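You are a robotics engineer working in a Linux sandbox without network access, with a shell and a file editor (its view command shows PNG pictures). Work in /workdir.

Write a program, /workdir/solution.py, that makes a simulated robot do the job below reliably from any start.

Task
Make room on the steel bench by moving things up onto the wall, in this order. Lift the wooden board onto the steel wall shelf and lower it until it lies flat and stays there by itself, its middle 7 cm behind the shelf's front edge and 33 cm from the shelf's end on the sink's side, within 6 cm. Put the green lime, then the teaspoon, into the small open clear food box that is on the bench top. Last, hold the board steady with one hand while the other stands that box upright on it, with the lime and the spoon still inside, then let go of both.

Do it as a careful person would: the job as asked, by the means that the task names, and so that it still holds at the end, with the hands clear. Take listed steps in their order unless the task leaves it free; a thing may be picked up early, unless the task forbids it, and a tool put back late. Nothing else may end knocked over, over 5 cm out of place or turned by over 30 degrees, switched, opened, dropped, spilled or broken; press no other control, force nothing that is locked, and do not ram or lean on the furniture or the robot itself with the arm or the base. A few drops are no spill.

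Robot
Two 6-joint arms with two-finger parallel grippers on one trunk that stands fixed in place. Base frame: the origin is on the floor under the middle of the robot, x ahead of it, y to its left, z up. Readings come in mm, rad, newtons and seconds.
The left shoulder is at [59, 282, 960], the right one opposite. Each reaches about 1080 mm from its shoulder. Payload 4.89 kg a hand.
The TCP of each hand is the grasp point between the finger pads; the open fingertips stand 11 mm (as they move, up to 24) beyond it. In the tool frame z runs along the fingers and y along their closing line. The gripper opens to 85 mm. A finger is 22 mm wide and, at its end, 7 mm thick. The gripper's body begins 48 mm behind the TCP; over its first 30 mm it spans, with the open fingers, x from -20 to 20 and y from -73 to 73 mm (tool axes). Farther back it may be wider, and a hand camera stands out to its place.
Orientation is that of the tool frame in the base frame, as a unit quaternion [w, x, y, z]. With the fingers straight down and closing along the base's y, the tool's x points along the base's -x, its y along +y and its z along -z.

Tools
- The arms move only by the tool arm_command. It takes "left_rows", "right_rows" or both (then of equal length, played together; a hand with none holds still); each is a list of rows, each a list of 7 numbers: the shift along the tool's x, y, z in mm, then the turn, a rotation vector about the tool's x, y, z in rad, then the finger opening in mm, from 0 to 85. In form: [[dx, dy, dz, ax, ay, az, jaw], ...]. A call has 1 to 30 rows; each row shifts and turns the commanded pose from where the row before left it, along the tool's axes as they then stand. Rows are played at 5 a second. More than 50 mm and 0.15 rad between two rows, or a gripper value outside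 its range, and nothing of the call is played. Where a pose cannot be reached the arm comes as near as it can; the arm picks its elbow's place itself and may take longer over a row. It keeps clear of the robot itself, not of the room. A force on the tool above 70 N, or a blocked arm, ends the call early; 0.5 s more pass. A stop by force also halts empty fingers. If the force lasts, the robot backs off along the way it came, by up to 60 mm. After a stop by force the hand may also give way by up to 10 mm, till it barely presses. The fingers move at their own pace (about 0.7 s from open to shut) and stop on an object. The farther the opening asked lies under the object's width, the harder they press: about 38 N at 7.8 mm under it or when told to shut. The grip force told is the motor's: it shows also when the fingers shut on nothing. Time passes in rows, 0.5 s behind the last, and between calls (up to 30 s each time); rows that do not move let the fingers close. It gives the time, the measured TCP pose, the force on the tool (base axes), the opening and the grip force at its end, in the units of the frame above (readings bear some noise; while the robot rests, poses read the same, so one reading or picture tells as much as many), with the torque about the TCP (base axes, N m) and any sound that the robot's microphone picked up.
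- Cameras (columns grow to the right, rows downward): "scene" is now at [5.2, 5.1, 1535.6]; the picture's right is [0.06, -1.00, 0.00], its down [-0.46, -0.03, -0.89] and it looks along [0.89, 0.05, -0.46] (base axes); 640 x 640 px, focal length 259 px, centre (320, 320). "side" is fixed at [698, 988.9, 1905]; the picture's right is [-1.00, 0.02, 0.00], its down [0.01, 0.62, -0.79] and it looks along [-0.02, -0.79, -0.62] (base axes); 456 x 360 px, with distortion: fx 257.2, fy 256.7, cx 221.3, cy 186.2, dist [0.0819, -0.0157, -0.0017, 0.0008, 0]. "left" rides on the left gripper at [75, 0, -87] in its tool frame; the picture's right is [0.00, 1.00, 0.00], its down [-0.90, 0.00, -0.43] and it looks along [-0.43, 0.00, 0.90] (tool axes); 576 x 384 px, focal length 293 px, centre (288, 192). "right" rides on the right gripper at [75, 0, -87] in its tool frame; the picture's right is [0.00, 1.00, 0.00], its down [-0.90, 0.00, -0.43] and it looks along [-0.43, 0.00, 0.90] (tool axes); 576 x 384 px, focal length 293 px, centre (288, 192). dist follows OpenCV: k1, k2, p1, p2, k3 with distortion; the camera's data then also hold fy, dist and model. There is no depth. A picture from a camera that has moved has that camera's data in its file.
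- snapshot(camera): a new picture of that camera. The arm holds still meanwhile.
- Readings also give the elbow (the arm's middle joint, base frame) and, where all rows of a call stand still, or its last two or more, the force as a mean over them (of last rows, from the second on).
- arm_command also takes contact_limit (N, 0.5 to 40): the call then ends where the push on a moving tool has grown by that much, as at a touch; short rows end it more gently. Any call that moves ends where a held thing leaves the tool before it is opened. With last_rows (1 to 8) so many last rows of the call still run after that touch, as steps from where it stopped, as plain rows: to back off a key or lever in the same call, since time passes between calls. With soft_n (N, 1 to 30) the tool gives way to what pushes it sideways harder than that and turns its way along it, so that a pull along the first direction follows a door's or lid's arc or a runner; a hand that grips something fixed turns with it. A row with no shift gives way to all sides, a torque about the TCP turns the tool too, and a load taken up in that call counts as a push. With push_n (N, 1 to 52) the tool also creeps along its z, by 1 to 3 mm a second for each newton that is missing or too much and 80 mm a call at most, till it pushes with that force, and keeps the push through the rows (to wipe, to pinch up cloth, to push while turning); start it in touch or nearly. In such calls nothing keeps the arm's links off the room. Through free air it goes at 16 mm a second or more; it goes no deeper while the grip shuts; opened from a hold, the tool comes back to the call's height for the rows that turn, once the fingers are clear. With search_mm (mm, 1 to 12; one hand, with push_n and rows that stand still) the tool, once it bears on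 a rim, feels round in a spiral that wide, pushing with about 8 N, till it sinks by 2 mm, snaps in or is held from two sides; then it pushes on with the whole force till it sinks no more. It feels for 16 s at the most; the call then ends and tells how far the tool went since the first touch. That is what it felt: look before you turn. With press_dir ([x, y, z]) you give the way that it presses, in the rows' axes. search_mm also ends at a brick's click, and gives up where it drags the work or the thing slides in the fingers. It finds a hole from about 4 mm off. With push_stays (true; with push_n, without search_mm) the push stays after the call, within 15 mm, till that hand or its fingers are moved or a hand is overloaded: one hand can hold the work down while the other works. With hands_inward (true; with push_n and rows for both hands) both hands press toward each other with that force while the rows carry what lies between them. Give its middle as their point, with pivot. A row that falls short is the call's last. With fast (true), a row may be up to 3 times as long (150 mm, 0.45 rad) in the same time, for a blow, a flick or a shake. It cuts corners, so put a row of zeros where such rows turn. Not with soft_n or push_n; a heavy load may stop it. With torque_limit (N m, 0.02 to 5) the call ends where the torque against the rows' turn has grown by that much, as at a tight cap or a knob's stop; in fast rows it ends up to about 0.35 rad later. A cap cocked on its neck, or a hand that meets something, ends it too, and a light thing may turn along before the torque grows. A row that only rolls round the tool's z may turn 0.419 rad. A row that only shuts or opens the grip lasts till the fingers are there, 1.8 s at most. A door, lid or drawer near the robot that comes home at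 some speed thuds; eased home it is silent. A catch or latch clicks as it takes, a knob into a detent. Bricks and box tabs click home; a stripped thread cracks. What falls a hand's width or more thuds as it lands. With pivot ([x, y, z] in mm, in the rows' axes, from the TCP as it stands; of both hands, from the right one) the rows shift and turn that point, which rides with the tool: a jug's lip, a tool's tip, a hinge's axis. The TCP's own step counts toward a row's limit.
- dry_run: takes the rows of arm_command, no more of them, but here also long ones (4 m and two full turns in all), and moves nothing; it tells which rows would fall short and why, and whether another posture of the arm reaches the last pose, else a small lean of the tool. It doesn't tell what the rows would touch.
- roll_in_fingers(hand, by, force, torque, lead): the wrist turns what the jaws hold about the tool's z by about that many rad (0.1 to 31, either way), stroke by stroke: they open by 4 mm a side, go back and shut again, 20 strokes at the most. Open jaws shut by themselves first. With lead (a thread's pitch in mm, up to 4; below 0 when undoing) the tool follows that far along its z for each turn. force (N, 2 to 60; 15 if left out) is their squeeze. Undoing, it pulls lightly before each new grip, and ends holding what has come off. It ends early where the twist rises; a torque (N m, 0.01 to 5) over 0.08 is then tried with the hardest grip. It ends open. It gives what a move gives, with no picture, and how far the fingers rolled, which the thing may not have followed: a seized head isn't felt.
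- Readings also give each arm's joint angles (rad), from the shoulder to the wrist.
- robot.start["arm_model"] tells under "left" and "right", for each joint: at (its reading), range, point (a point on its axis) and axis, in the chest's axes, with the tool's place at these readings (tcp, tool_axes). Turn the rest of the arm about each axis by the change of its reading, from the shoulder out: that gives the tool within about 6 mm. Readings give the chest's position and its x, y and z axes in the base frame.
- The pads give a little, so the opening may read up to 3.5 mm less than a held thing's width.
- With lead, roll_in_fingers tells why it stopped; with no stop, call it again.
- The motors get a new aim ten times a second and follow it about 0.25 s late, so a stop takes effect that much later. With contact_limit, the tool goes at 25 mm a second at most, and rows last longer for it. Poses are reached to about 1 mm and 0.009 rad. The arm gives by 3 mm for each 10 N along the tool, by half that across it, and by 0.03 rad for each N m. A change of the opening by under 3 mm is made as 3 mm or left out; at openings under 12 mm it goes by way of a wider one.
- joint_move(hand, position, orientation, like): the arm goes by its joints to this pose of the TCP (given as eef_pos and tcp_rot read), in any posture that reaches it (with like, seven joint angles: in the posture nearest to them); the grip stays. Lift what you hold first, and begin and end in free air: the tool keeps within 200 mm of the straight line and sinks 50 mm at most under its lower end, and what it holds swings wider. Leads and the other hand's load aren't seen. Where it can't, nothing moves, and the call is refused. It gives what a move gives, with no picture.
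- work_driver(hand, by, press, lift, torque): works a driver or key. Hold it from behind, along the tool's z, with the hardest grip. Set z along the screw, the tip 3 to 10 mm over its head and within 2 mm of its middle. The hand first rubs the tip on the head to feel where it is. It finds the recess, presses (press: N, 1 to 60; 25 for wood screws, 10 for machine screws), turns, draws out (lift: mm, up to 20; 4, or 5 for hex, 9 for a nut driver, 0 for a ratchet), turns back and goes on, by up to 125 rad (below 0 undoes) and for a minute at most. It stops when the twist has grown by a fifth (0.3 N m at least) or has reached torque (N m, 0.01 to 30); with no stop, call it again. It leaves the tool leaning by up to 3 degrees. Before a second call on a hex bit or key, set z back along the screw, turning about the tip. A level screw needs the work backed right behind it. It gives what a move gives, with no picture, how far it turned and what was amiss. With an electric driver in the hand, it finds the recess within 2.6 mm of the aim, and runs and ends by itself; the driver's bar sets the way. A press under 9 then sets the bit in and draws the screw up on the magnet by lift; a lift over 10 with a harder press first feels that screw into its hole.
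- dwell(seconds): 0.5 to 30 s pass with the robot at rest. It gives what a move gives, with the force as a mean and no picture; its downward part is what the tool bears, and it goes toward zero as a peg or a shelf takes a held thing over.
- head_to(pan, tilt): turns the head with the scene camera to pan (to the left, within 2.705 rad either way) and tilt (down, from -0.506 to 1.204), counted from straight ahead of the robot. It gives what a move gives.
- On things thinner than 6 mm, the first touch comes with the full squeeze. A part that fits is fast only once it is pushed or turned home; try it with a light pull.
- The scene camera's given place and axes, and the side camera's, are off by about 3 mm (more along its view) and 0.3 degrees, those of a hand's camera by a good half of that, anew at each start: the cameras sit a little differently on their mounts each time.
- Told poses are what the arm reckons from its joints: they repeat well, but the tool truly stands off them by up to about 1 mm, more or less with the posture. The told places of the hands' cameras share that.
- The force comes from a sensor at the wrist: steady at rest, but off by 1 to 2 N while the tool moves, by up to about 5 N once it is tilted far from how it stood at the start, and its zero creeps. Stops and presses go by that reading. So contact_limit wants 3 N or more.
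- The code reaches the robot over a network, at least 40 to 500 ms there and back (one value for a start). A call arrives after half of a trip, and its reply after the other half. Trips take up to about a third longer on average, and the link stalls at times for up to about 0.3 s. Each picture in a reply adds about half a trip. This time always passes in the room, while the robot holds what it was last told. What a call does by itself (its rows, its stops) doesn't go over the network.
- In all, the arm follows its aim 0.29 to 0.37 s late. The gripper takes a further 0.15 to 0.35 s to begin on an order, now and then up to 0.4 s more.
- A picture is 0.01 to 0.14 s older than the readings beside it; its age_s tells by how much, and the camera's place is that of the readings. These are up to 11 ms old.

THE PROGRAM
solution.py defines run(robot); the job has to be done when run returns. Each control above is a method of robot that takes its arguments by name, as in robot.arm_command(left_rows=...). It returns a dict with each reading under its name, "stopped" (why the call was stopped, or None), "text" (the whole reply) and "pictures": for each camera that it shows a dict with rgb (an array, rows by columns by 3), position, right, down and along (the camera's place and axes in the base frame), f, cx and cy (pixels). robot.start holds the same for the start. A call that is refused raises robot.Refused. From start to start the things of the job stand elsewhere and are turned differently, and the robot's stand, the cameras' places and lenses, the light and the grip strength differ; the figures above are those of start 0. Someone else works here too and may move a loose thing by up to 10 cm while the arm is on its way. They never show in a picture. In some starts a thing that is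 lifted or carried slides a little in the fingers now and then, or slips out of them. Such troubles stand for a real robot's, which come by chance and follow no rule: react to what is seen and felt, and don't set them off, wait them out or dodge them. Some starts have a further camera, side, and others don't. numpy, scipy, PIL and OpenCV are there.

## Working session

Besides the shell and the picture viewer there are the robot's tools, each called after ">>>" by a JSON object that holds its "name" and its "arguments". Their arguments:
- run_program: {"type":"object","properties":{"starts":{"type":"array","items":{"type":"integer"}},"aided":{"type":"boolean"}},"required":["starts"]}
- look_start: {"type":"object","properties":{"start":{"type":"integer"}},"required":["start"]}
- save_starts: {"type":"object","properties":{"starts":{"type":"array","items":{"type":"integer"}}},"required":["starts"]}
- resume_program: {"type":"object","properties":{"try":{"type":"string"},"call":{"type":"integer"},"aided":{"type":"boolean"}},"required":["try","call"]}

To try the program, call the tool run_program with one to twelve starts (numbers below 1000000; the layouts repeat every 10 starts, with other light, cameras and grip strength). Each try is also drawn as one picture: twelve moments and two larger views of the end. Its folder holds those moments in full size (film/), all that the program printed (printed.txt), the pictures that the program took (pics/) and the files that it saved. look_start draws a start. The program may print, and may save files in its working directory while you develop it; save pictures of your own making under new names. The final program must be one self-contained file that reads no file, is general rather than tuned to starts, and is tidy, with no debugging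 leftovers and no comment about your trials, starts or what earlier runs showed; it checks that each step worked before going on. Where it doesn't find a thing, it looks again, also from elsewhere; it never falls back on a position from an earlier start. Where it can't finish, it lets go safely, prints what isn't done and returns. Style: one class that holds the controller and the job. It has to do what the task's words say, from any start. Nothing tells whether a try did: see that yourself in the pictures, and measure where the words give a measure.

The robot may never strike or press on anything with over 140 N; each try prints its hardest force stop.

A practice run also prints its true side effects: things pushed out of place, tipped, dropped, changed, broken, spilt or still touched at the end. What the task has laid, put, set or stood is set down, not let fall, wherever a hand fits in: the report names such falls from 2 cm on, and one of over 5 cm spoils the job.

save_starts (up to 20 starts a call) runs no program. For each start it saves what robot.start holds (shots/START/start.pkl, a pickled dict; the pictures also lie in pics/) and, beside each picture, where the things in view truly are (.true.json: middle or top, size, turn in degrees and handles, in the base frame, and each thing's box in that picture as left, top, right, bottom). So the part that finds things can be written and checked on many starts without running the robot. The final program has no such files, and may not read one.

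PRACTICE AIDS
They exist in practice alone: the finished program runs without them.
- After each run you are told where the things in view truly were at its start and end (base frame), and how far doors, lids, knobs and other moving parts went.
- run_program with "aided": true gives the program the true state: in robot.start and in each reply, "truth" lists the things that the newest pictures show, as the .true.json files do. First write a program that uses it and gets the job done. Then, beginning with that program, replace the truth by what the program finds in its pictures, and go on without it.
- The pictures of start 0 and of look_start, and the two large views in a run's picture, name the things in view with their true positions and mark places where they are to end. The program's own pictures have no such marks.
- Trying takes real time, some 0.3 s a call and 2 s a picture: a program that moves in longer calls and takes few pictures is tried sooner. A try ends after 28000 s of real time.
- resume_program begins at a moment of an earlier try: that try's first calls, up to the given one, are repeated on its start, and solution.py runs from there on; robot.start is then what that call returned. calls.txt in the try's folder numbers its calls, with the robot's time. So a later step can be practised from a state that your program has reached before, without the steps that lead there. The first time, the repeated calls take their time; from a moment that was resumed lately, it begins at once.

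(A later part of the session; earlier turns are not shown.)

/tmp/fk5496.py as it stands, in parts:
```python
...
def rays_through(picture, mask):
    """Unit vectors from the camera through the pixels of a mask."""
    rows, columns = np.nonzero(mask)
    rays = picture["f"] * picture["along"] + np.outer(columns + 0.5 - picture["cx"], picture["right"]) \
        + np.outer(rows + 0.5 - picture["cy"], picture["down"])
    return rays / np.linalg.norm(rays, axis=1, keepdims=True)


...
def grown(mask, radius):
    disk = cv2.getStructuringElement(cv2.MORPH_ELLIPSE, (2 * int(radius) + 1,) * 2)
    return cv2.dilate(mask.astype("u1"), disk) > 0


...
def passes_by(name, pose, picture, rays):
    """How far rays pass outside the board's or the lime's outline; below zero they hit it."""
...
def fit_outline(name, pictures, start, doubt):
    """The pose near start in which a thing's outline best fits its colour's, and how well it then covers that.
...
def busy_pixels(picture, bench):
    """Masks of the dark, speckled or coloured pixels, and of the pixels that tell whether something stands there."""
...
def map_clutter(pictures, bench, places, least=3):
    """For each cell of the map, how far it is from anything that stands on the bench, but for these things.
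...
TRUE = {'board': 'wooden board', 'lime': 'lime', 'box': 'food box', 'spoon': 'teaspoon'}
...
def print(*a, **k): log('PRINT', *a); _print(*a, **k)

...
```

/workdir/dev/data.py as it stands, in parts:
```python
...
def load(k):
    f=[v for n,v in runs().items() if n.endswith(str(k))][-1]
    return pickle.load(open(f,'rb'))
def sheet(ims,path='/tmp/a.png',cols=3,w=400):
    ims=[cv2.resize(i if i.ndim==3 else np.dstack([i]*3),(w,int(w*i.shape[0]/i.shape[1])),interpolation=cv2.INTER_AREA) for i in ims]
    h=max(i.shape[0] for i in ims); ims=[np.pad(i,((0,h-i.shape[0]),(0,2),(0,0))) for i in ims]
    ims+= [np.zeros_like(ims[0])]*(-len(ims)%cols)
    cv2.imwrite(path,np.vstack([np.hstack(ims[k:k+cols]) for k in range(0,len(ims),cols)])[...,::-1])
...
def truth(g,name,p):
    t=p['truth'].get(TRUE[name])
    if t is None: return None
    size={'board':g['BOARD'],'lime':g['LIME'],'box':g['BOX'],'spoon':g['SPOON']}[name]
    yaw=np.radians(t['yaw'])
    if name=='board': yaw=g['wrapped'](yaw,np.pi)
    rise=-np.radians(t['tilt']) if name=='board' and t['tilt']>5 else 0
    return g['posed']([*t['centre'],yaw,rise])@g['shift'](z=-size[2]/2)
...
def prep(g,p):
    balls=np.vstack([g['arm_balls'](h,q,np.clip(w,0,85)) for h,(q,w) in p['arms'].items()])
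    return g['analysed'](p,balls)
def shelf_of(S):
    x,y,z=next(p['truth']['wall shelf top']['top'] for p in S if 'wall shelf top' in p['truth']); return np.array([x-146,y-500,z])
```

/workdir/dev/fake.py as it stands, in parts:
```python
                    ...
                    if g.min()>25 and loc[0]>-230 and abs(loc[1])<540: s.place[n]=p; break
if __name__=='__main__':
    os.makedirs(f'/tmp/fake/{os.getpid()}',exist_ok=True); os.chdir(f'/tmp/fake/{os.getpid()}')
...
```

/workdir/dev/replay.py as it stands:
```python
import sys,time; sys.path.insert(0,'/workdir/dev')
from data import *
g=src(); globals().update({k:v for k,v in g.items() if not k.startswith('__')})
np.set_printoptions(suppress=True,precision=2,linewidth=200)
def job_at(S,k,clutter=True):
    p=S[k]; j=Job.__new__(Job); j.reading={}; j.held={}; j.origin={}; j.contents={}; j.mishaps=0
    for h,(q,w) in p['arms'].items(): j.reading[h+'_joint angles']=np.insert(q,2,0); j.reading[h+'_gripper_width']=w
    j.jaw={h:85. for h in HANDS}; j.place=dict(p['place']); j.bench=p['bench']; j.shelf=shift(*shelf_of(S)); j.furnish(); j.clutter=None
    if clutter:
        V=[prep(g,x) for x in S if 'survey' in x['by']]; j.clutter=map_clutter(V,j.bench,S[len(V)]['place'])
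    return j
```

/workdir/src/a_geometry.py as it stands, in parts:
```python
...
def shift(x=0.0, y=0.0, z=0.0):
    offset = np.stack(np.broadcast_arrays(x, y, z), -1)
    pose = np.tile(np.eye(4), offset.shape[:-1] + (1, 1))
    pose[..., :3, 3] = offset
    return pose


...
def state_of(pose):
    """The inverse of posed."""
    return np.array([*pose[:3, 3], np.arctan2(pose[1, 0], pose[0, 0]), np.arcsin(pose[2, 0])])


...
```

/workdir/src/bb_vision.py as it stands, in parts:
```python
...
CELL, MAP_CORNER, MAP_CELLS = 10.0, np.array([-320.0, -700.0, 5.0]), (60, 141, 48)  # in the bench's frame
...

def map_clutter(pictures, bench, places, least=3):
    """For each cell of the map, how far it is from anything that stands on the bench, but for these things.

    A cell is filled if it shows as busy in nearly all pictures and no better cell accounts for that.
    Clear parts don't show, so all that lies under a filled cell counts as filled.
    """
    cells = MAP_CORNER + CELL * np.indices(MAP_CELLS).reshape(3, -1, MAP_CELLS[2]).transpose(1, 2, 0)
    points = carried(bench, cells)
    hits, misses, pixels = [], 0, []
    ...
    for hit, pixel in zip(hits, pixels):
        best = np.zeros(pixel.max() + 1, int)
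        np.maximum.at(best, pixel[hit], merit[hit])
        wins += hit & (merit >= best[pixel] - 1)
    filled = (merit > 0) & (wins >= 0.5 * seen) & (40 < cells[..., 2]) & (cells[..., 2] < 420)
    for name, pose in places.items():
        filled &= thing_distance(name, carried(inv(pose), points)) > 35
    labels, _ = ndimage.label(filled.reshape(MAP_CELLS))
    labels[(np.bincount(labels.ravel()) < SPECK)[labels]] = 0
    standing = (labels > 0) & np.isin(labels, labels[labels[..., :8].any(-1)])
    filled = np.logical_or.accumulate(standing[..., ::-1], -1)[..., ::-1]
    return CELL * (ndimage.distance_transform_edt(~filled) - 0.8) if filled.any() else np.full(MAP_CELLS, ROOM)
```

```bash
cd /workdir && cat > dev/maps.py <<'EOF'
exec(open('/workdir/dev/replay.py').read())
o=[]
def col(h): return cv2.applyColorMap(np.clip(h*.6,0,255).astype('u1'),cv2.COLORMAP_TURBO)[::-1,::-1,::-1]
def draw(f,label):
    z=5+10*np.arange(f.shape[2]); h=(f*z).max(-1)
    im=cv2.resize(col(h),None,fx=3,fy=3,interpolation=0).copy()
    for x,y,r in ((48,450,85),(72,70,62),(178,-100,22),(48,350,10)): cv2.circle(im,(int((700-y)*.3+2),int((270-x)*.3+2)),int(r*.3),(255,255,255))
    cv2.putText(im,label,(300,170),0,.6,(255,255,255))
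    return im
if __name__=='__main__':
  for k in map(int,sys.argv[1:]):
    S=[prep(g,p) for p in load(k) if 'survey' in p['by']]; sh=shelf_of(S)
    B=shift(sh[0],sh[1]+500,900); places={n:next(truth(g,n,p) for p in S if TRUE[n] in p['truth']) for n in TRUE}
    first=[p for p in S if p['by'][1]!='sweep' or S.index(p) <6] if False else S[:14]
    o.append(draw(map_clutter(first,B,{'board':places['board']},least=2)<0,f'{k} rough'))
    if len(S)>14: o.append(draw(map_clutter(S,B,places)<0,f'{k} {len(S)}'))
  sheet(o,cols=3,w=423)
EOF
python dev/maps.py 130 131 132 133 134 135 136 137 138 139; awk '/view 2[0-4]/,0' runs/019_start134/log.txt | head -5 >/dev/null; grep -n "view" runs/019_start134/log.txt | sed -n 14,26p
```

```text
36: view 13 right [ 264. -308. 1259.] [ 0.92 -0.29 -0.27]
42: view 14 right [ 633. -428. 1217.] [ 0.15 -0.16 -0.98]
45: view 15 right [ 633. -177. 1217.] [-0.02  0.   -1.  ]
49: view 16 left [ 638.   48. 1218.] [-0.01 -0.01 -1.  ]
52: view 17 left [ 633.  310. 1218.] [-0.01 -0.01 -1.  ]
57: view 18 left [ 605.  689. 1189.] [ 0.15 -0.24 -0.96]
78: view 19 right [ 139. -232.  912.] [ 0.68  0.73 -0.  ]
79: view 20 scene [ -18.  -20. 1494.] [ 0.54 -0.15 -0.83]
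115: view 21 left [ 545.   12. 1643.] [ 0.39 -0.33 -0.86]
120: view 22 right [ 459. -165. 1582.] [ 0.88  0.26 -0.4 ]
136: view 23 left [ 486.  312. 1092.] [ 0.42  0.16 -0.89]
157: view 24 right [ 401.    9. 1168.] [ 0.52 -0.24 -0.82]
160: view 25 right [ 410. -104. 1168.] [ 0.48  0.31 -0.82]
```

View /tmp/a.png

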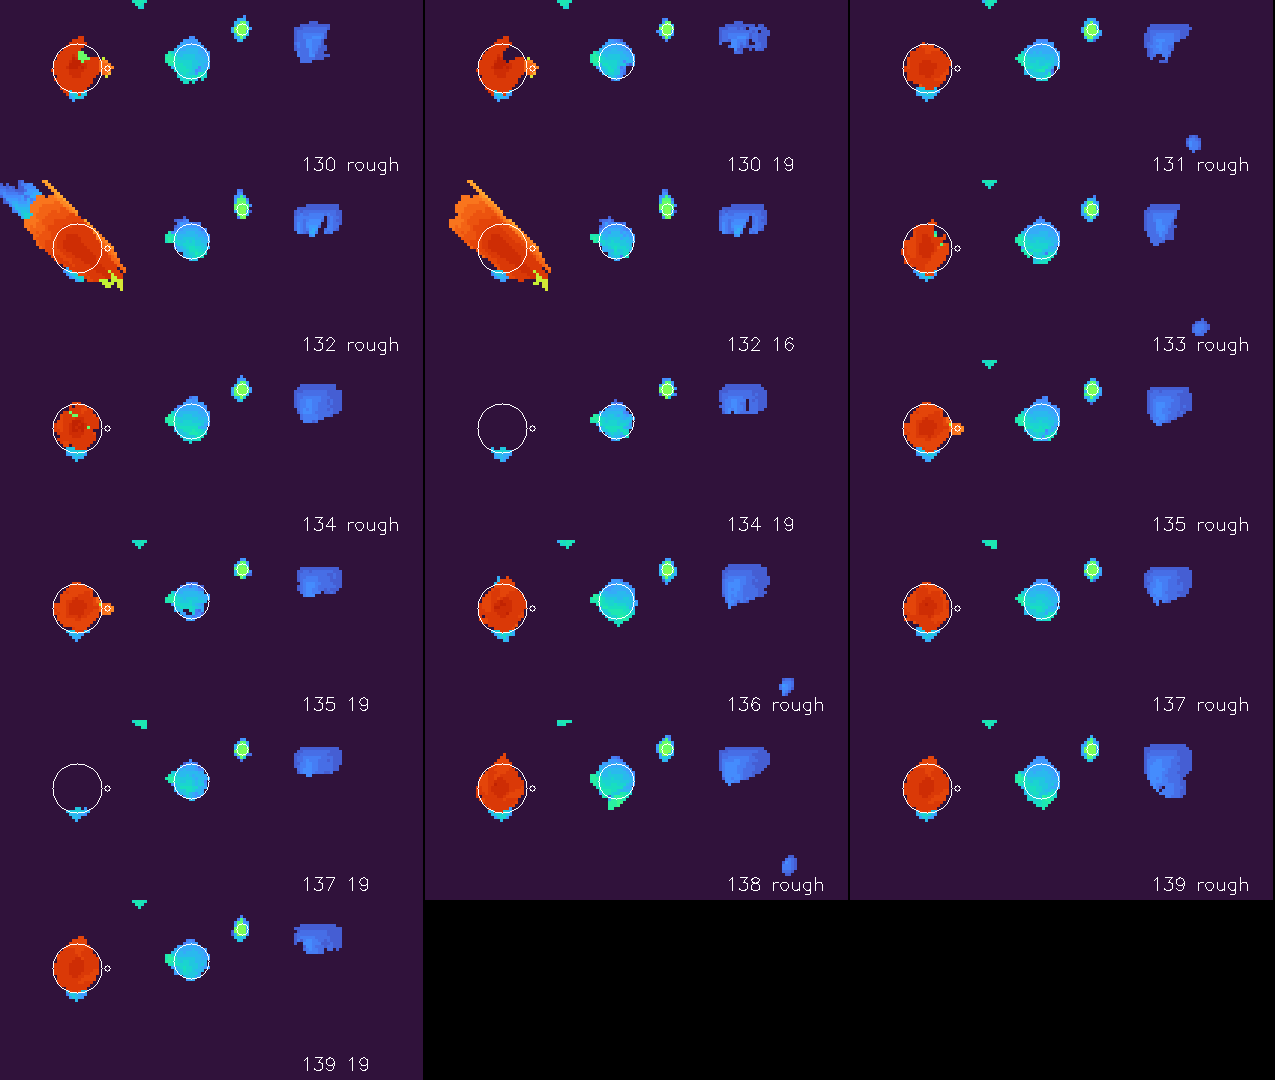

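```bash
cd /workdir && cat > /tmp/b1.py <<'EOF'
exec(open('/workdir/dev/replay.py').read())
o=[]
for k,idx in ((134,(0,4,5,6,7,8,9,17,18)),(132,(0,4,5,6,7,8))):
    S=[prep(g,p) for p in load(k) if 'survey' in p['by']]; sh=shelf_of(S); B=shift(sh[0],sh[1]+500,900)
    for i in idx:
        p=S[i]; busy,tell=busy_pixels(p,B); im=p['rgb'].copy()
        im[busy&~(~grown(~busy,2))]=(255,0,0); im[~tell]//=3
        if i==0: im=im[100:484,:576]
        cv2.putText(im,f'{k} {i}',(10,30),0,1,(255,255,0),2); o.append(im)
sheet(o,cols=4,w=380)
EOF
python /tmp/b1.py
```

```text
(no output)
```

View /tmp/a.png

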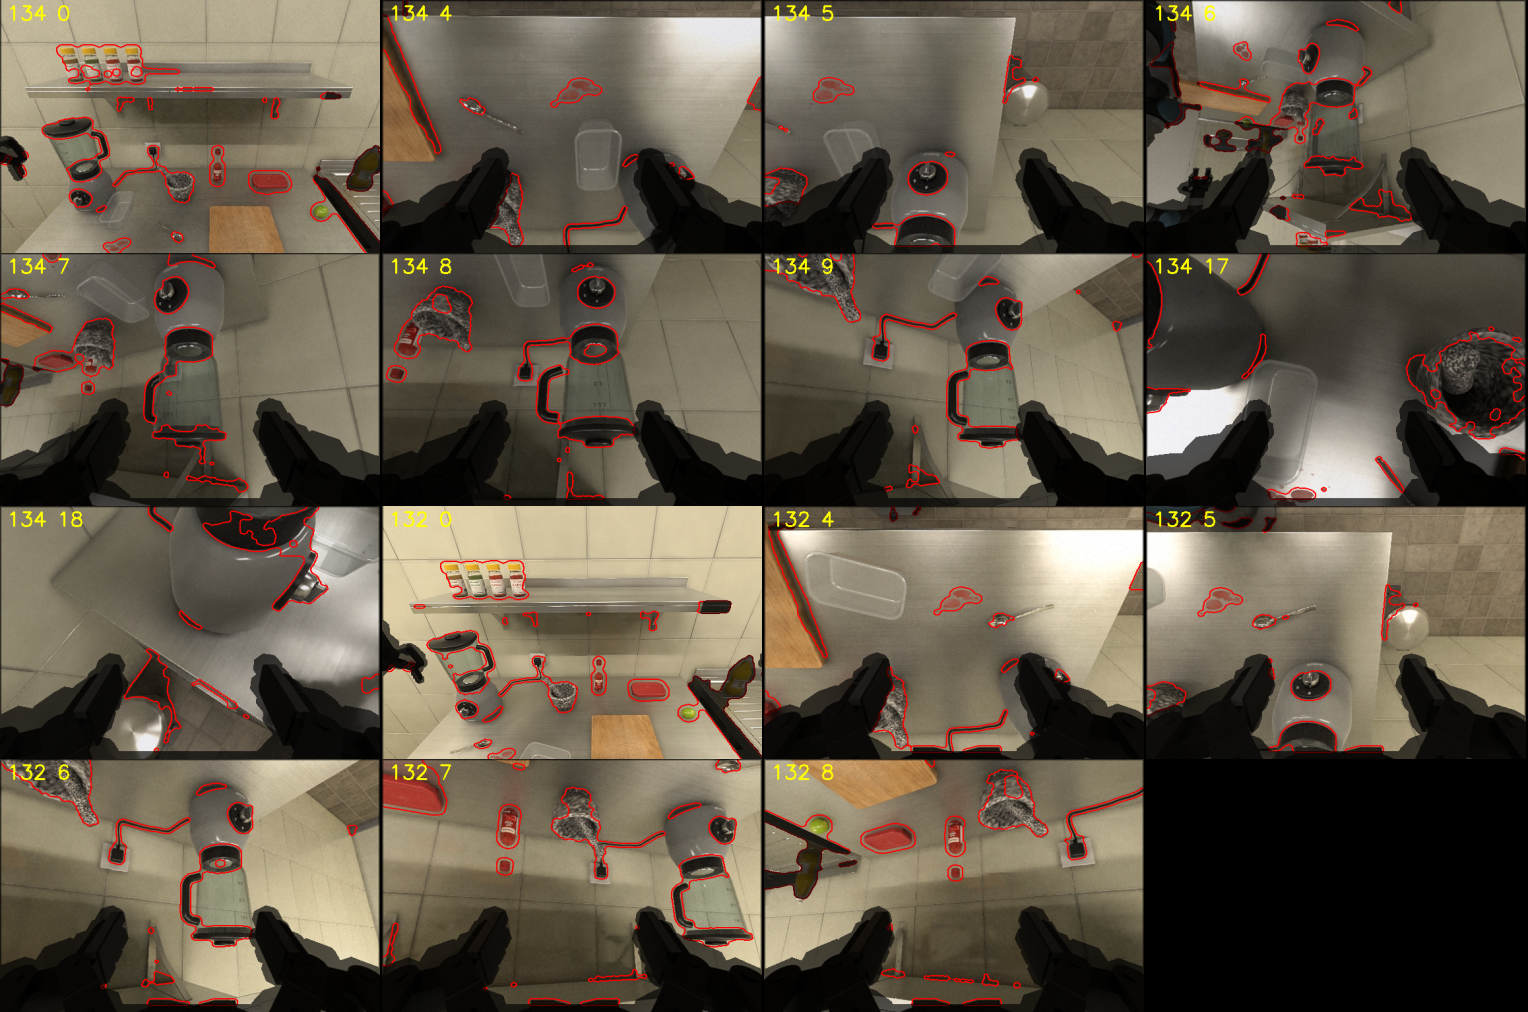

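```bash
cd /workdir && cat > /tmp/c1.py <<'EOF'
exec(open('/workdir/dev/replay.py').read())
import inspect
srcs=open('/workdir/src/bb_vision.py').read(); a=srcs.index('def map_clutter'); 
body=srcs[a:].replace('    labels[(np.bincount','    return labels,seen.reshape(MAP_CELLS)\n    labels[(np.bincount').replace('def map_clutter','def raw')
exec(body)
for k in map(int,sys.argv[1:]):
    S=[prep(g,p) for p in load(k) if 'survey' in p['by']]; sh=shelf_of(S)
    B=shift(sh[0],sh[1]+500,900); places={n:next(truth(g,n,p) for p in S if TRUE[n] in p['truth']) for n in TRUE}
    n1=1+next((i for i,p in enumerate(S) if i>6 and p['by'][1]=='sweep'),len(S))-1
    for lab,V,least in (('1',S[:n1],2),('2',S,3)):
        if lab=='2' and n1==len(S): continue
        L,seen=raw(V,B,places,least); out=[]
        for l in range(1,L.max()+1):
            c=np.argwhere(L==l)
            if len(c)>=25:
                p=MAP_CORNER+10*c; out.append(f"({p[:,0].mean():.0f},{p[:,1].mean():.0f},{p[:,2].min():.0f}-{p[:,2].max():.0f})n{len(c)}s{seen[L==l].mean():.0f}")
        print(k,lab,len(V),' '.join(out))
EOF
python /tmp/c1.py 130 131 132 133 134 135 136 137 138 139
```

```text
130 1 14 (-123,407,395-415)n26s2 (-29,449,45-125)n165s7 (45,431,225-385)n557s6 (48,452,125-205)n490s7 (74,76,45-155)n899s9 (134,-330,45-75)n272s8 (137,-417,45-55)n30s7 (176,-99,45-115)n232s10 (177,-99,155-195)n72s8 (266,240,45-145)n55s8
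130 2 19 (-36,451,45-125)n87s8 (45,431,225-385)n557s6 (51,452,125-205)n299s7 (81,82,45-155)n695s12 (150,-351,45-75)n216s9 (175,-100,45-115)n169s12 (179,-100,155-195)n62s8 (266,240,45-145)n57s9
131 1 14 (-30,449,45-115)n141s8 (48,444,345-375)n391s7 (50,448,125-195)n549s8 (76,74,45-155)n745s10 (47,350,215-335)n77s7 (138,-340,45-75)n263s9 (172,-100,45-115)n227s10 (174,-98,155-195)n73s8 (266,238,45-145)n47s8
132 1 11 (-173,233,355-365)n51s2 (-78,377,105-165)n78s3 (91,477,45-375)n4027s3 (-26,451,45-125)n225s4 (-18,85,155-185)n30s6 (80,76,45-145)n855s6 (115,-346,45-115)n612s6 (180,-101,45-115)n275s7 (185,-101,145-195)n90s5 (264,231,85-145)n42s5
132 2 16 (67,439,115-375)n2460s3 (-35,449,45-115)n86s5 (77,76,45-155)n635s8 (138,-347,45-95)n325s8 (184,-101,45-115)n209s8 (185,-101,145-195)n90s5 (264,231,85-145)n42s5
133 1 14 (-30,451,45-125)n162s7 (46,455,335-375)n327s6 (50,449,115-195)n510s7 (73,77,45-155)n786s9 (49,353,215-325)n96s5 (130,-330,45-75)n262s8 (136,-414,45-55)n25s7 (175,-98,45-105)n205s10 (178,-98,155-195)n66s8 (266,240,45-145)n51s8
134 1 14 (-29,449,45-125)n142s8 (47,447,345-385)n336s7 (49,448,125-195)n488s8 (81,76,45-155)n698s9 (26,55,45-105)n56s8 (48,350,225-345)n79s6 (128,-345,45-75)n338s8 (172,-100,45-115)n208s10 (176,-100,155-195)n75s8 (267,240,105-145)n32s8
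134 2 19 (-37,451,55-125)n72s9 (47,447,345-385)n336s7 (49,444,125-195)n399s8 (72,76,45-155)n580s11 (48,350,225-345)n79s6 (140,-347,45-75)n259s10 (175,-102,45-115)n164s12 (178,-102,155-195)n64s8 (267,240,105-145)n32s8
135 1 14 (-30,447,45-125)n159s8 (52,427,215-375)n501s7 (47,451,115-195)n431s8 (76,74,45-155)n735s9 (123,-347,45-75)n326s8 (171,-102,45-115)n218s10 (176,-102,155-195)n67s8 (266,238,45-145)n53s8
135 2 19 (-36,447,55-125)n75s9 (52,427,215-375)n501s7 (46,446,125-195)n327s8 (77,78,45-155)n571s11 (136,-351,45-75)n249s10 (176,-102,45-115)n162s11 (178,-102,155-195)n60s8 (266,238,45-145)n53s8
136 1 14 (-30,442,45-125)n168s7 (45,442,345-385)n404s6 (52,443,95-205)n621s7 (70,70,45-155)n918s9 (48,346,215-335)n108s6 (123,-347,45-75)n375s8 (171,-104,45-125)n216s10 (176,-104,155-205)n64s8 (266,232,45-145)n58s8
137 1 14 (-30,448,45-125)n161s8 (51,447,335-385)n392s7 (48,448,115-195)n483s8 (74,73,45-155)n792s9 (49,349,225-335)n77s7 (124,-345,45-75)n328s8 (173,-103,45-115)n201s10 (176,-103,155-195)n66s8 (265,235,45-145)n64s7
137 2 19 (-37,449,55-125)n73s9 (51,447,335-385)n392s7 (47,443,125-195)n385s8 (74,77,45-155)n651s11 (49,349,225-335)n77s7 (136,-347,45-75)n253s10 (175,-101,45-115)n159s11 (178,-103,155-195)n59s8 (265,235,45-145)n64s7
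138 1 14 (-29,453,45-125)n179s7 (54,453,335-385)n442s6 (73,78,45-165)n953s10 (49,453,115-205)n542s7 (48,354,225-335)n81s6 (124,-341,45-75)n369s8 (175,-99,45-115)n217s10 (181,-98,155-205)n69s8 (267,244,45-145)n45s8
139 1 14 (-30,451,45-125)n174s7 (53,450,335-375)n537s6 (70,76,45-155)n954s9 (49,452,115-205)n576s7 (118,-336,45-75)n401s8 (49,352,215-335)n97s6 (175,-97,45-115)n232s10 (177,-97,155-195)n70s8 (266,240,45-145)n57s8
139 2 19 (-38,452,45-125)n91s8 (53,450,335-375)n537s6 (49,447,125-205)n442s7 (76,80,45-155)n742s12 (49,352,215-335)n97s6 (143,-349,45-75)n234s10 (174,-99,45-115)n190s11 (179,-99,155-195)n58s8 (266,240,45-145)n57s8
```

```bash
cd /workdir && dev/lg runs/019_start132/log.txt | head -90 | cut -c1-130 | grep -v "^ t" ; grep "^view" /tmp/fake/log2.txt | head -20
```

```text
 view 0 scene [ 5 0 1534.] [ 0.88 0 -0.48]
 fit board 1 0.98 err [1 0 5 1]
 match bench 1 0.15 [546.76 71.04 905.37 0.01]
 match shelf 1 0.5 [ 546.76 71.04 1394.37 1.58]
 view 1 R [ 236 -430 1267.] [ 0.52 0 -0.85]
 view 2 R [ 235 -179 1268.] [ 0.51 -0 -0.86]
 view 3 L [ 232 70 1268.] [ 0.52 -0 -0.86]
 view 4 L [ 230 320 1268.] [ 0.52 0 -0.86]
 view 5 L [ 284 570 1286.] [ 0.38 -0 -0.92]
 view 6 L [ 257 192 1268.] [ 0.79 0.54 -0.28]
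 view 7 L [ 207 1 1268.] [ 0.92 0.29 -0.28]
 view 8 L [ 221 180 1268.] [ 0.89 -0.38 -0.27]
 view 9 R [ 283 -427 1379.] [ 0.8 0.25 -0.54]
 view 10 R [ 244 -318 1326.] [ 0.87 -0.27 -0.41]
 fit board 11 0.98 err [ 6 0 -8 0]
 match bench 10 0.18 [549.3 66.6 892.17 -0 ]
 match shelf 1 0.44 [ 549.33 75.59 1393.17 1.57]
 view 11 R [ 581 -433 1209.] [ 0.15 -0.16 -0.98]
 view 12 R [ 581 -184 1209.] [-0.02 0 -1 ]
 view 13 L [ 571 67 1273.] [-0.01 -0 -1 ]
 view 14 L [ 507 250 1182.] [ 0.25 0.14 -0.96]
 view 15 L [ 540 708 1239.] [ 0.15 -0.24 -0.96]
locate box
 match box 16 0.44 err [3 0 0 1]
locate lime
 fit lime 16 0.88 err [ 1 -2 -6 0]
locate spoon
 match spoon 16 0.7 err [2 0 0 0]
surveyed bench [549.3 66.6 892.17 -0 ] shelf [ 548.43 -423.25 1407.89]
 pinch R inf False [-164.82 -104.15 11 ] z [ 0.73 -0.68 0 ] x [ 0.68 0.73 -0 ]
 pinch L inf False [-2.02 95.25 11 ] z [ 0.1 -1 0 ] x [ 1 0.1 -0 ]
drag_board
 pinch R inf False [-164.82 -104.15 11 ] z [ 0.73 -0.68 0 ] x [ 0.68 0.73 -0 ]
 pinch L inf False [-2.02 95.25 11 ] z [ 0.1 -1 0 ] x [ 1 0.1 -0 ]
 pinch R 77.74 True [-158.07 -3.02 11 ] z [0.88 0.48 0 ] x [ 0.48 -0.88 0 ]
 pinch L 49.85 False [ 8.42 114.35 11 ] z [ 0.78 -0.62 0 ] x [ 0.62 0.78 -0 ]
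 pinch R 81.08 True [-158.07 -3.02 11 ] z [0.88 0.48 0 ] x [ 0.48 -0.88 0 ]
 pinch L 46.23 False [ 9.11 111.29 11 ] z [ 0.72 -0.7 0 ] x [ 0.7 0.72 -0 ]
 plan board 14.7 L False grip [-0 0 51.8] z [ 0 0 -1.] x [-1 0 -0.] goal [358.68 -87.38 892.17 -0 0 ] cpu 0.12
locate board
 view 16 R [ 283 -58 1175.] [ 0.42 -0.17 -0.89]
view right [-315. -500.  362.] [ 0.37 -0.   -0.93]
view right [-315. -250.  362.] [ 0.37 -0.   -0.93]
view left [-315.    0.  362.] [ 0.37  0.   -0.93]
view left [-315.  250.  363.] [ 0.37  0.   -0.93]
view left [-315.  500.  363.] [ 0.37  0.   -0.93]
view left [-193.  676.  474.] [ 0.54 -0.5  -0.68]
view left [-282.  400.  474.] [ 0.74  0.   -0.67]
view left [-286.  120.  362.] [ 0.75  0.51 -0.43]
view left [-339.  -70.  362.] [ 0.86  0.27 -0.43]
view left [-325.  109.  362.] [ 0.83 -0.35 -0.43]
view right [-267. -499.  473.] [ 0.7   0.22 -0.68]
view right [-307. -390.  421.] [ 0.79 -0.25 -0.56]
view right [  32. -500.  316.] [ 0.15 -0.   -0.99]
view right [  32. -250.  316.] [ 0.15 -0.   -0.99]
view left [ 22.   0. 380.] [ 0.15  0.   -0.99]
view left [-90.  92. 306.] [ 0.44  0.41 -0.8 ]
view left [-90. 658. 306.] [ 0.44 -0.41 -0.8 ]
view right [-248. -103.  283.] [ 0.21 -0.2  -0.96]
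view right [-268. -177.  283.] [ 0.29  0.07 -0.96]
view right [ -94. -112.  742.] [ 0.61 -0.21 -0.76]
```

```bash
cd /workdir && grep -A14 "plan board" runs/019_start132/log.txt | head -16 | dev/lg | cut -c1-170; grep -h "surveyed" runs/019_*/log.txt; grep -m2 "fit board" runs/019_*/log.txt | cut -c14-
```

```text
 plan board 14.7 L False grip [-0 0 51.8] z [ 0 0 -1.] x [-1 0 -0.] goal [358.68 -87.38 892.17 -0 0 ] cpu 0.12
 t187.6 n6 L p[ 542 706 1124.] F[-1.2, 0.3, -3.8] M[-0.32, -0.36, 0.03] w52.5 g0.1
 t194.1 n10 L p[ 489 655 1186.] F[0.1, 0.0, -2.2] M[-0.11, -0.08, -0.05] w52.5 g0.2
 t199.8 n25 L p[ 512 523 1636.] F[-0.7, -0.5, 0.3] M[0.02, -0.04, 0.09] w52.5 g0.1
 t206.2 n28 L p[ 471 99 1528.] F[-0.9, 0.6, -2.4] M[-0.17, -0.35, 0.0] w52.5 g0.0
 t211.8 n24 L p[ 366 -117 1034.] F[0.6, -0.5, 0.2] M[0.08, 0.09, -0.01] w52.5 g0.0
 t213.0 n2 L p[ 366 -117 1034.] F[0.5, -0.5, 0.4] M[0.09, 0.07, -0.02] w52.5 g0.0
 t217.8 n15 L p[ 366 -116 945.] F[0.0, -0.1, -0.1] M[0.01, 0.01, 0.0] w52.5 g0.1
 t221.6 n29 SHORT stopped in row 16 (L hand) CONTACT L p[ 366 -117 943.] F[0.2, -1.2, 2.5] M[-0.06, 0.1, 0.02] w49.6 g0.7
 t223.8 n7 L p[358 -87 942.] F[0.0, -0.7, 0.2] M[0.09, 0.01, -0.02] w52.5 g0.0
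 t226.0 n7 L p[ 358 -86 1032.] F[0.1, 0.2, -0.9] M[-0.05, 0.01, -0.01] w52.5 g0.1
locate board
 t232.9 n27 L p[ 385 431 1226.] F[0.5, -0.5, 0.7] M[0.07, 0.07, 0.05] w52.5 g0.1
 t235.4 n9 L p[ 356 514 1243.] F[0.1, -0.8, -0.5] M[0.11, 0.01, 0.0] w52.5 g0.0
 t240.5 n21 R p[ 354 -87 1089.] F[0.4, -0.6, 0.1] M[0.09, 0.06, -0.01] w85.3 g0.1
--
surveyed bench [851.2   22.36 899.62   0.  ] shelf [ 858.31 -479.51 1411.8 ]
surveyed bench [549.3   66.6  892.17  -0.  ] shelf [ 548.43 -423.25 1407.89]
surveyed bench [600.31  72.09 900.64   0.  ] shelf [ 607.54 -430.08 1402.88]
surveyed bench [596.81  71.77 899.47  -0.  ] shelf [ 596.81 -428.23 1415.47]
surveyed bench [597.71  70.79 899.07   0.  ] shelf [ 606.12 -423.14 1404.04]
surveyed bench [797.11 -29.18 899.1    0.  ] shelf [ 808.36 -529.6  1401.03]
t130/log.txt: fit board 1 0.98 err [5 2 8 0]
t130/log.txt: fit board 14 0.97 err [2 0 0 0]
t131/log.txt: fit board 1 0.96 err [-2 -4  0  0]
t131/log.txt: fit board 14 0.97 err [-1  0  0  0]
t132/log.txt: fit board 1 0.98 err [1 0 5 1]
t132/log.txt: fit board 11 0.98 err [ 6  0 -8  0]
t133/log.txt: fit board 1 0.95 err [-1  1  1  0]
t133/log.txt: fit board 14 0.98 err [ 0  0 -2  0]
t134/log.txt: fit board 1 0.96 err [ 7  0 -3  0]
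t134/log.txt: fit board 14 0.98 err [-1 -1  1  0]
t135/log.txt: fit board 1 0.97 err [-4  3  8  0]
t135/log.txt: fit board 14 0.98 err [-3 -1 -1  0]
t136/log.txt: fit board 1 0.99 err [ 4 -2  1  1]
t136/log.txt: fit board 14 0.98 err [-2 -4  2  0]
t137/log.txt: fit board 1 0.97 err [4 5 0 1]
t137/log.txt: fit board 14 0.98 err [-1 -1 -1  0]
t138/log.txt: fit board 1 0.94 err [-6 -1  8  0]
t138/log.txt: fit board 14 0.97 err [ 1 -1 -1  0]
t139/log.txt: fit board 1 0.96 err [0 1 0 0]
t139/log.txt: fit board 14 0.99 err [ 0  1 -1  0]
```

```bash
cd /workdir && cat > /tmp/b2.py <<'EOF'
exec(open('/workdir/dev/replay.py').read())
o=[]
for k in (132,):
    S=[prep(g,p) for p in load(k) if 'survey' in p['by']][:11]
    T=next(truth(g,'board',p) for p in S if TRUE['board'] in p['truth'])
    for i,p in enumerate(S):
        m=p['board']&grown(~p['board'],1)&~grown(~p['free'],2); rays=rays_through(p,m); d=passes_by('board',T,p,rays); n=np.abs(d)<10
        if n.sum()>30:
            print(i,n.sum(),np.percentile(d[n],[10,30,50,70,90]))
            im=p['rgb'].copy(); r,c=np.nonzero(m); col=np.where((d>1.5)[:,None],(255,0,0),np.where((d<-1.5)[:,None],(0,0,255),(0,255,0)))
            for rr,cc,co in zip(r[n],c[n],col[n]): cv2.circle(im,(int(cc),int(rr)),2,tuple(int(x) for x in co),-1)
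            o.append(im if i else im[256:,:576])
    for sub in ([0,1,2,3],[1,2,3],[0,2],list(range(11))):
        P,s=fit_outline('board',[S[i] for i in sub],T,40); print(sub,state_of(P)-state_of(T))
sheet(o,cols=3,w=420)
EOF
python /tmp/b2.py
```

```text
0 571 [-3.33 -0.86  0.76  2.12  3.48]
1 360 [-1.3  -0.79  3.6   4.12  4.74]
2 593 [-4.64 -3.84 -0.65  1.29  2.54]
3 536 [-5.71 -4.89 -2.04  0.61  1.41]
4 325 [-2.73  3.21  5.59  7.46  9.26]
7 51 [-0.59  0.    0.34  0.94  1.95]
8 252 [-2.24 -1.64 -0.65  1.12  1.79]
9 268 [-6.24 -3.67  1.53  2.29  3.13]
[0, 1, 2, 3] [ 5.59 -0.68 -8.06  0.    0.  ]
[1, 2, 3] [ 5.71 -0.77 -8.2  -0.    0.  ]
[0, 2] [ 3.44 -2.4  -4.24  0.    0.  ]
[0, 1, 2, 3, 4, 5, 6, 7, 8, 9, 10] [ 6.34 -0.41 -7.82  0.    0.  ]
```

View /tmp/a.png

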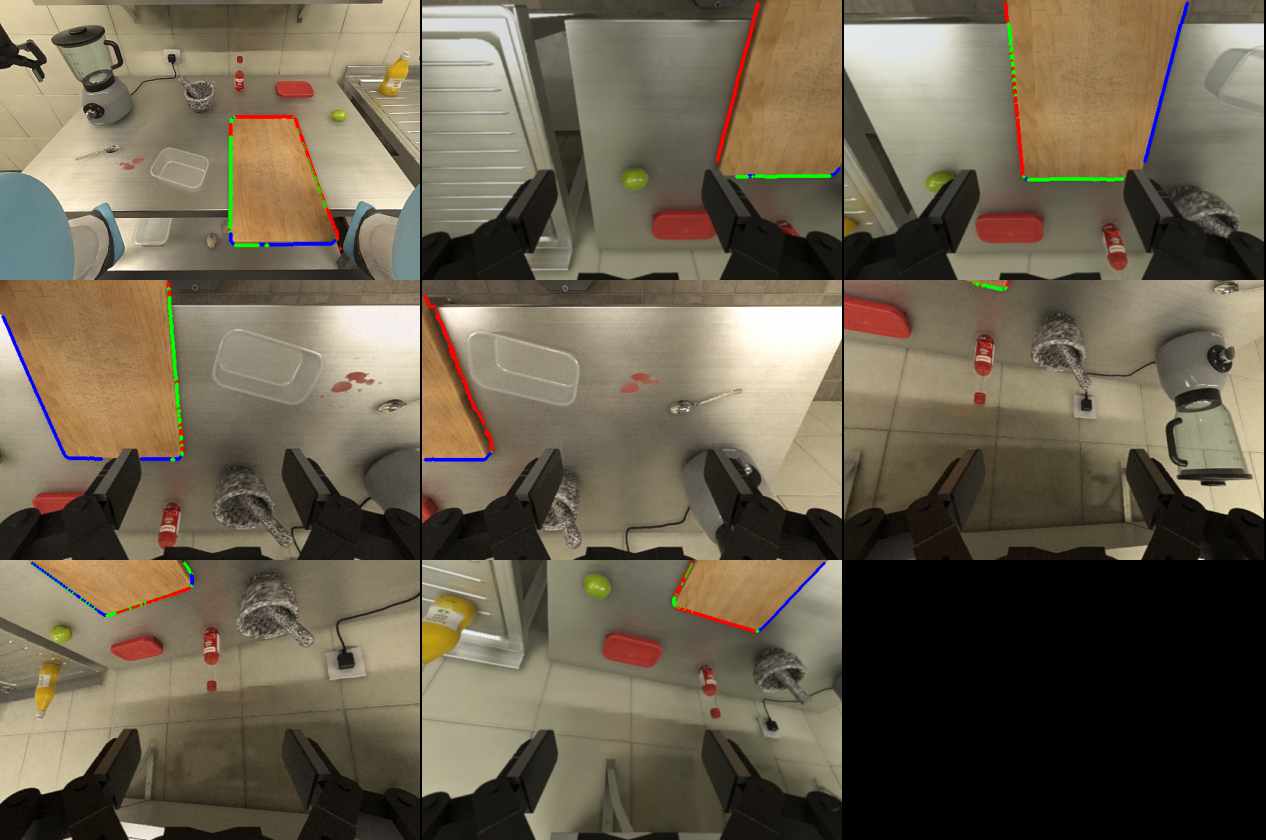

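```bash
cd /workdir && f() { grep -v "^   t\| pinch \|^ view" $1 | sed 's/grip.*goal//' | cut -c1-110; }; f runs/019_start137/log.txt | sed -n '12,200p' | grep -v "^carry\|^close\|^release\|^lower\|^let_go"
```

```text
 match spoon 19 0.76 err [0 0 0 0]
surveyed bench [597.71  70.79 899.07   0.  ] shelf [ 606.12 -423.14 1404.04]
lift_board
pinch right [-155.18   -5.23   11.      1.95   -0.  ]
still_there board right
 fit board 2 0.96 err [ 5  5 -2  0]
pinch left [  8.25 105.63  11.    -2.54   0.  ]
slide_board
locate board
 fit board 2 0.99 err [ 1  0 -2 -1]
put_in_box lime
ready_box
 plan box 63.52 right False  [ 644.4  -106.83 1429.68    2.76    0.  ] cpu 0.36
 plan lime 64.49 right False  [528.49 -28.   910.07  -0.81   0.  ] cpu 0.33
 plan spoon 128.56 left False  [513.27 -36.79 925.72  -2.62  -0.4 ] cpu 0.34
take box
 plan box 19.28 left False  [507.71 -40.   899.07  -2.62   0.  ] cpu 0.44
still_there box left
 match box 1 0.19 err [11  2  0  1]
locate box
 match box 2 0.4 err [-1  1  0 -3]
 plan box 18.92 left False  [507.71 -40.   899.07  -2.62   0.  ] cpu 0.49
still_there box left
 match box 1 0.28 err [-1  1  0  1]
see_inside
 match box 2 0.55 err [0 0 0 0]
take lime
 plan lime 64.49 right False  [530.65 -26.75 910.07  -0.81   0.  ] cpu 0.32
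still_there lime right
 fit lime 1 0.92 err [ 4  0 -3  4]
still_there box right
 match box 1 0.24 err [ 3 -1  0  0]
see_inside
 match box 2 0.56 err [0 0 0 0]
 fit lime 2 0.95 err [ 0 -1 -3  2]
put_in_box spoon
ready_box
 plan box 71.61 right False  [ 644.4  -106.83 1429.68   -0.39    0.  ] cpu 0.37
 plan spoon 162.48 left False  [511.85 -37.6  947.39  -2.62  -0.55] cpu 0.34
take spoon
 plan spoon 162.48 left False  [511.85 -37.6  947.39  -2.62  -0.55] cpu 0.34
still_there spoon left
 match spoon 1 0.95 err [ 0 -4  0  0]
feel_bench left
still_there box left
 match box 1 0.37 err [ 1 -2  0  0]
see_inside
 match box 2 0.6 err [0 0 0 0]
 fit lime 2 0.83 err [ 0 -1 -2  2]
 inside spoon 2 0.49 err [6 2 0 0]
stand_box
ready_box
 plan box 72.45 right False  [ 644.4  -106.83 1429.68   -0.39    0.  ] cpu 0.37
 plan box 72.45 right False  [ 644.4  -106.83 1429.68   -0.39    0.  ] cpu 0.35
pinch left [-118.02  103.07   11.     -2.64    0.  ]
still_there board left
 fit board 2 0.9 err [9 3 0 0]
take box
 plan box 96.9 right False  [ 644.4  -106.83 1429.68    1.19    0.  ] cpu 0.3
still_there box right
 match box 1 0.21 err [-127   20    0   60]
locate box
 match box 2 0.57 err [0 0 0 0]
 plan box 96.84 right False  [ 644.4  -106.83 1429.68    1.19    0.  ] cpu 0.3
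take_stock
locate board
 fit board 2 0.77 err [ 1  1 -4  0]
see_inside
 match box 2 0.17 err [-5 -2  0  1]
 fit lime 2 0.46 err [-2  1 -4 -8]
 inside spoon 2 0.28 err [ 12 -11   0   0]
 match box 2 0.17 err [-4  0  0  1]
 fit lime 2 0.47 err [-1  1 -4 -7]
 inside spoon 2 0.29 err [ 12 -11   0   0]
locate lime
 fit lime 6 0.0 err [ -78  196 -537   15]
 fit lime 6 0.0 err [ -78  196 -537   15]
 fit lime 6 0.0 err [ -78  196 -537   15]
PRINT Mishap: the lime isn't to be seen.
take_stock
locate board
 fit board 2 0.77 err [ 1  1 -5  0]
see_inside
 match box 2 0.16 err [-4  0  0  1]
 fit lime 2 0.5 err [ -1   2  -4 -10]
 inside spoon 2 0.28 err [ 12 -11   0   0]
 match box 2 0.18 err [-3  3  0  1]
 inside spoon 2 0.3 err [ 9 -5  0  0]
locate spoon
 match spoon 6 0.32 err [163 706   0  94]
 match spoon 6 0.41 err [163 666   0 106]
 match spoon 6 0.32 err [163 708   0 -70]
PRINT Mishap: the spoon isn't to be seen.
take_stock
locate board
 fit board 2 0.77 err [ 1  2 -4  0]
see_inside
 match box 2 0.17 err [-5 -2  0  1]
 fit lime 2 0.5 err [  8  -5   0 -17]
 inside spoon 2 0.23 err [13 -9  0  0]
 match box 2 0.18 err [-4  0  0  1]
 fit lime 2 0.47 err [-1  1 -4 -7]
 inside spoon 2 0.3 err [ -8   7   0 -30]
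locate lime
 fit lime 6 0.0 err [ -78  196 -537   15]
 fit lime 6 0.0 err [ -78  196 -537   15]
 fit lime 6 0.0 err [ -78  196 -537   15]
PRINT Mishap: the lime isn't to be seen.
take_stock
locate board
 fit board 2 0.77 err [ 2  1 -5  0]
see_inside
 match box 2 0.17 err [-3  3  0  1]
 fit lime 2 0.61 err [-2  2 -3 -4]
 inside spoon 2 0.31 err [ 9 -5  0  0]
PRINT Done.
```

```bash
cd /workdir && for k in 130 134 135 139; do echo == $k; grep -v "^   t\| pinch \| plan " runs/019_start$k/log.txt | awk '/^take_stock/{n++} n' | tac | awk '/^take_stock/{print; exit} 1' | tac | head -14 | cut -c1-100; done; echo; awk '/^take_stock/{n++} n==1' runs/019_start135/log.txt | dev/lg | cut -c1-150 | head -30; cat > /tmp/b3.py <<'EOF'
exec(open('/workdir/dev/replay.py').read())
o=[]
for k in (130,134,135,137,139):
    S=[p for p in load(k) if 'take_stock' in p['by'] and 'close_views' in p['by'] and p['position'][2]>1450]
    o+=[p['rgb'] for p in S[-2:]]
sheet(o,cols=4,w=380)
EOF
python /tmp/b3.py
```

```text
== 130
take_stock
locate board
 view 45 right [ 724.  -95. 1611.] [ 0.61 -0.14 -0.78]
 view 46 right [ 771. -228. 1638.] [ 0.44  0.25 -0.86]
 fit board 2 0.73 err [ 2  0 -4  0]
see_inside
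 view 47 right [ 668.  -75. 1602.] [ 0.64 -0.55 -0.54]
 view 48 right [ 713. -267. 1661.] [ 0.45  0.24 -0.86]
 match box 2 0.15 err [-1 -2  0 -2]
 fit lime 2 0.83 err [ 0 -3 -1 22]
 inside spoon 2 0.32 err [10  1  0 -1]
let_go
PRINT Done.
== 134
take_stock
locate board
 view 39 right [ 515.  -42. 1642.] [ 0.54 -0.37 -0.76]
 view 40 right [ 498. -238. 1580.] [ 0.72  0.56 -0.4 ]
 fit board 2 0.77 err [ 3  3 -3  0]
see_inside
 view 41 left [ 453.   49. 1556.] [ 0.74 -0.64 -0.21]
 view 42 right [ 425. -176. 1603.] [ 0.88  0.25 -0.4 ]
 match box 2 0.11 err [-54 105   0 -67]
 fit lime 2 0.42 err [10  3 -3  6]
 inside spoon 2 0.11 err [ -34  -13    0 -177]
 view 43 right [ 482.  -50. 1662.] [ 0.53 -0.39 -0.76]
 view 44 right [ 459. -246. 1602.] [ 0.74  0.53 -0.4 ]
 match box 2 0.21 err [-3  0  0  0]
== 135
take_stock
locate board
PRINT Mishap: the right arm found no way.
let_go
PRINT The arms are not back at rest: the right arm found no way.
PRINT Not confirmed.
== 139
take_stock
locate board
 view 39 right [ 698.  -44. 1579.] [ 0.52 -0.67 -0.53]
 view 40 right [ 703. -243. 1640.] [ 0.49  0.15 -0.86]
 fit board 2 0.92 err [ 1 -1 -2 -1]
see_inside
 view 41 right [ 648. -134. 1633.] [ 0.63 -0.43 -0.65]
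 view 42 right [ 694. -311. 1662.] [ 0.41  0.29 -0.86]
 match box 2 0.15 err [-2 -3  0  0]
 fit lime 2 0.9 err [  0   1   0 -18]
 inside spoon 2 0.31 err [11 -1  0  2]
let_go
PRINT Done.

take_stock
locate board
 t642.2 n3 L p[ 517 72 1443.] F[0.9, 4.6, -2.6] M[-0.42, -0.2, -0.45] w51.7 g0.1
 t645.4 n12 L p[ 473 101 1566.] F[1.1, 5.2, -3.0] M[-0.4, -0.26, -0.6] w51.7 g0.0
 t650.2 n20 L p[ 544 419 1507.] F[2.2, 2.3, -1.4] M[-0.21, -0.05, -0.25] w51.7 g0.0
 t655.0 n20 L p[ 357 514 1245.] F[0.3, -0.4, 0.5] M[0.03, 0.03, -0.03] w51.7 g0.1
 t658.0 n6 R p[ 549 -181 1543.] F[1.6, -1.8, -0.2] M[0.25, 0.18, 0.19] w84.8 g0.1
PRINT Mishap: the R arm found no way.
let_go
```

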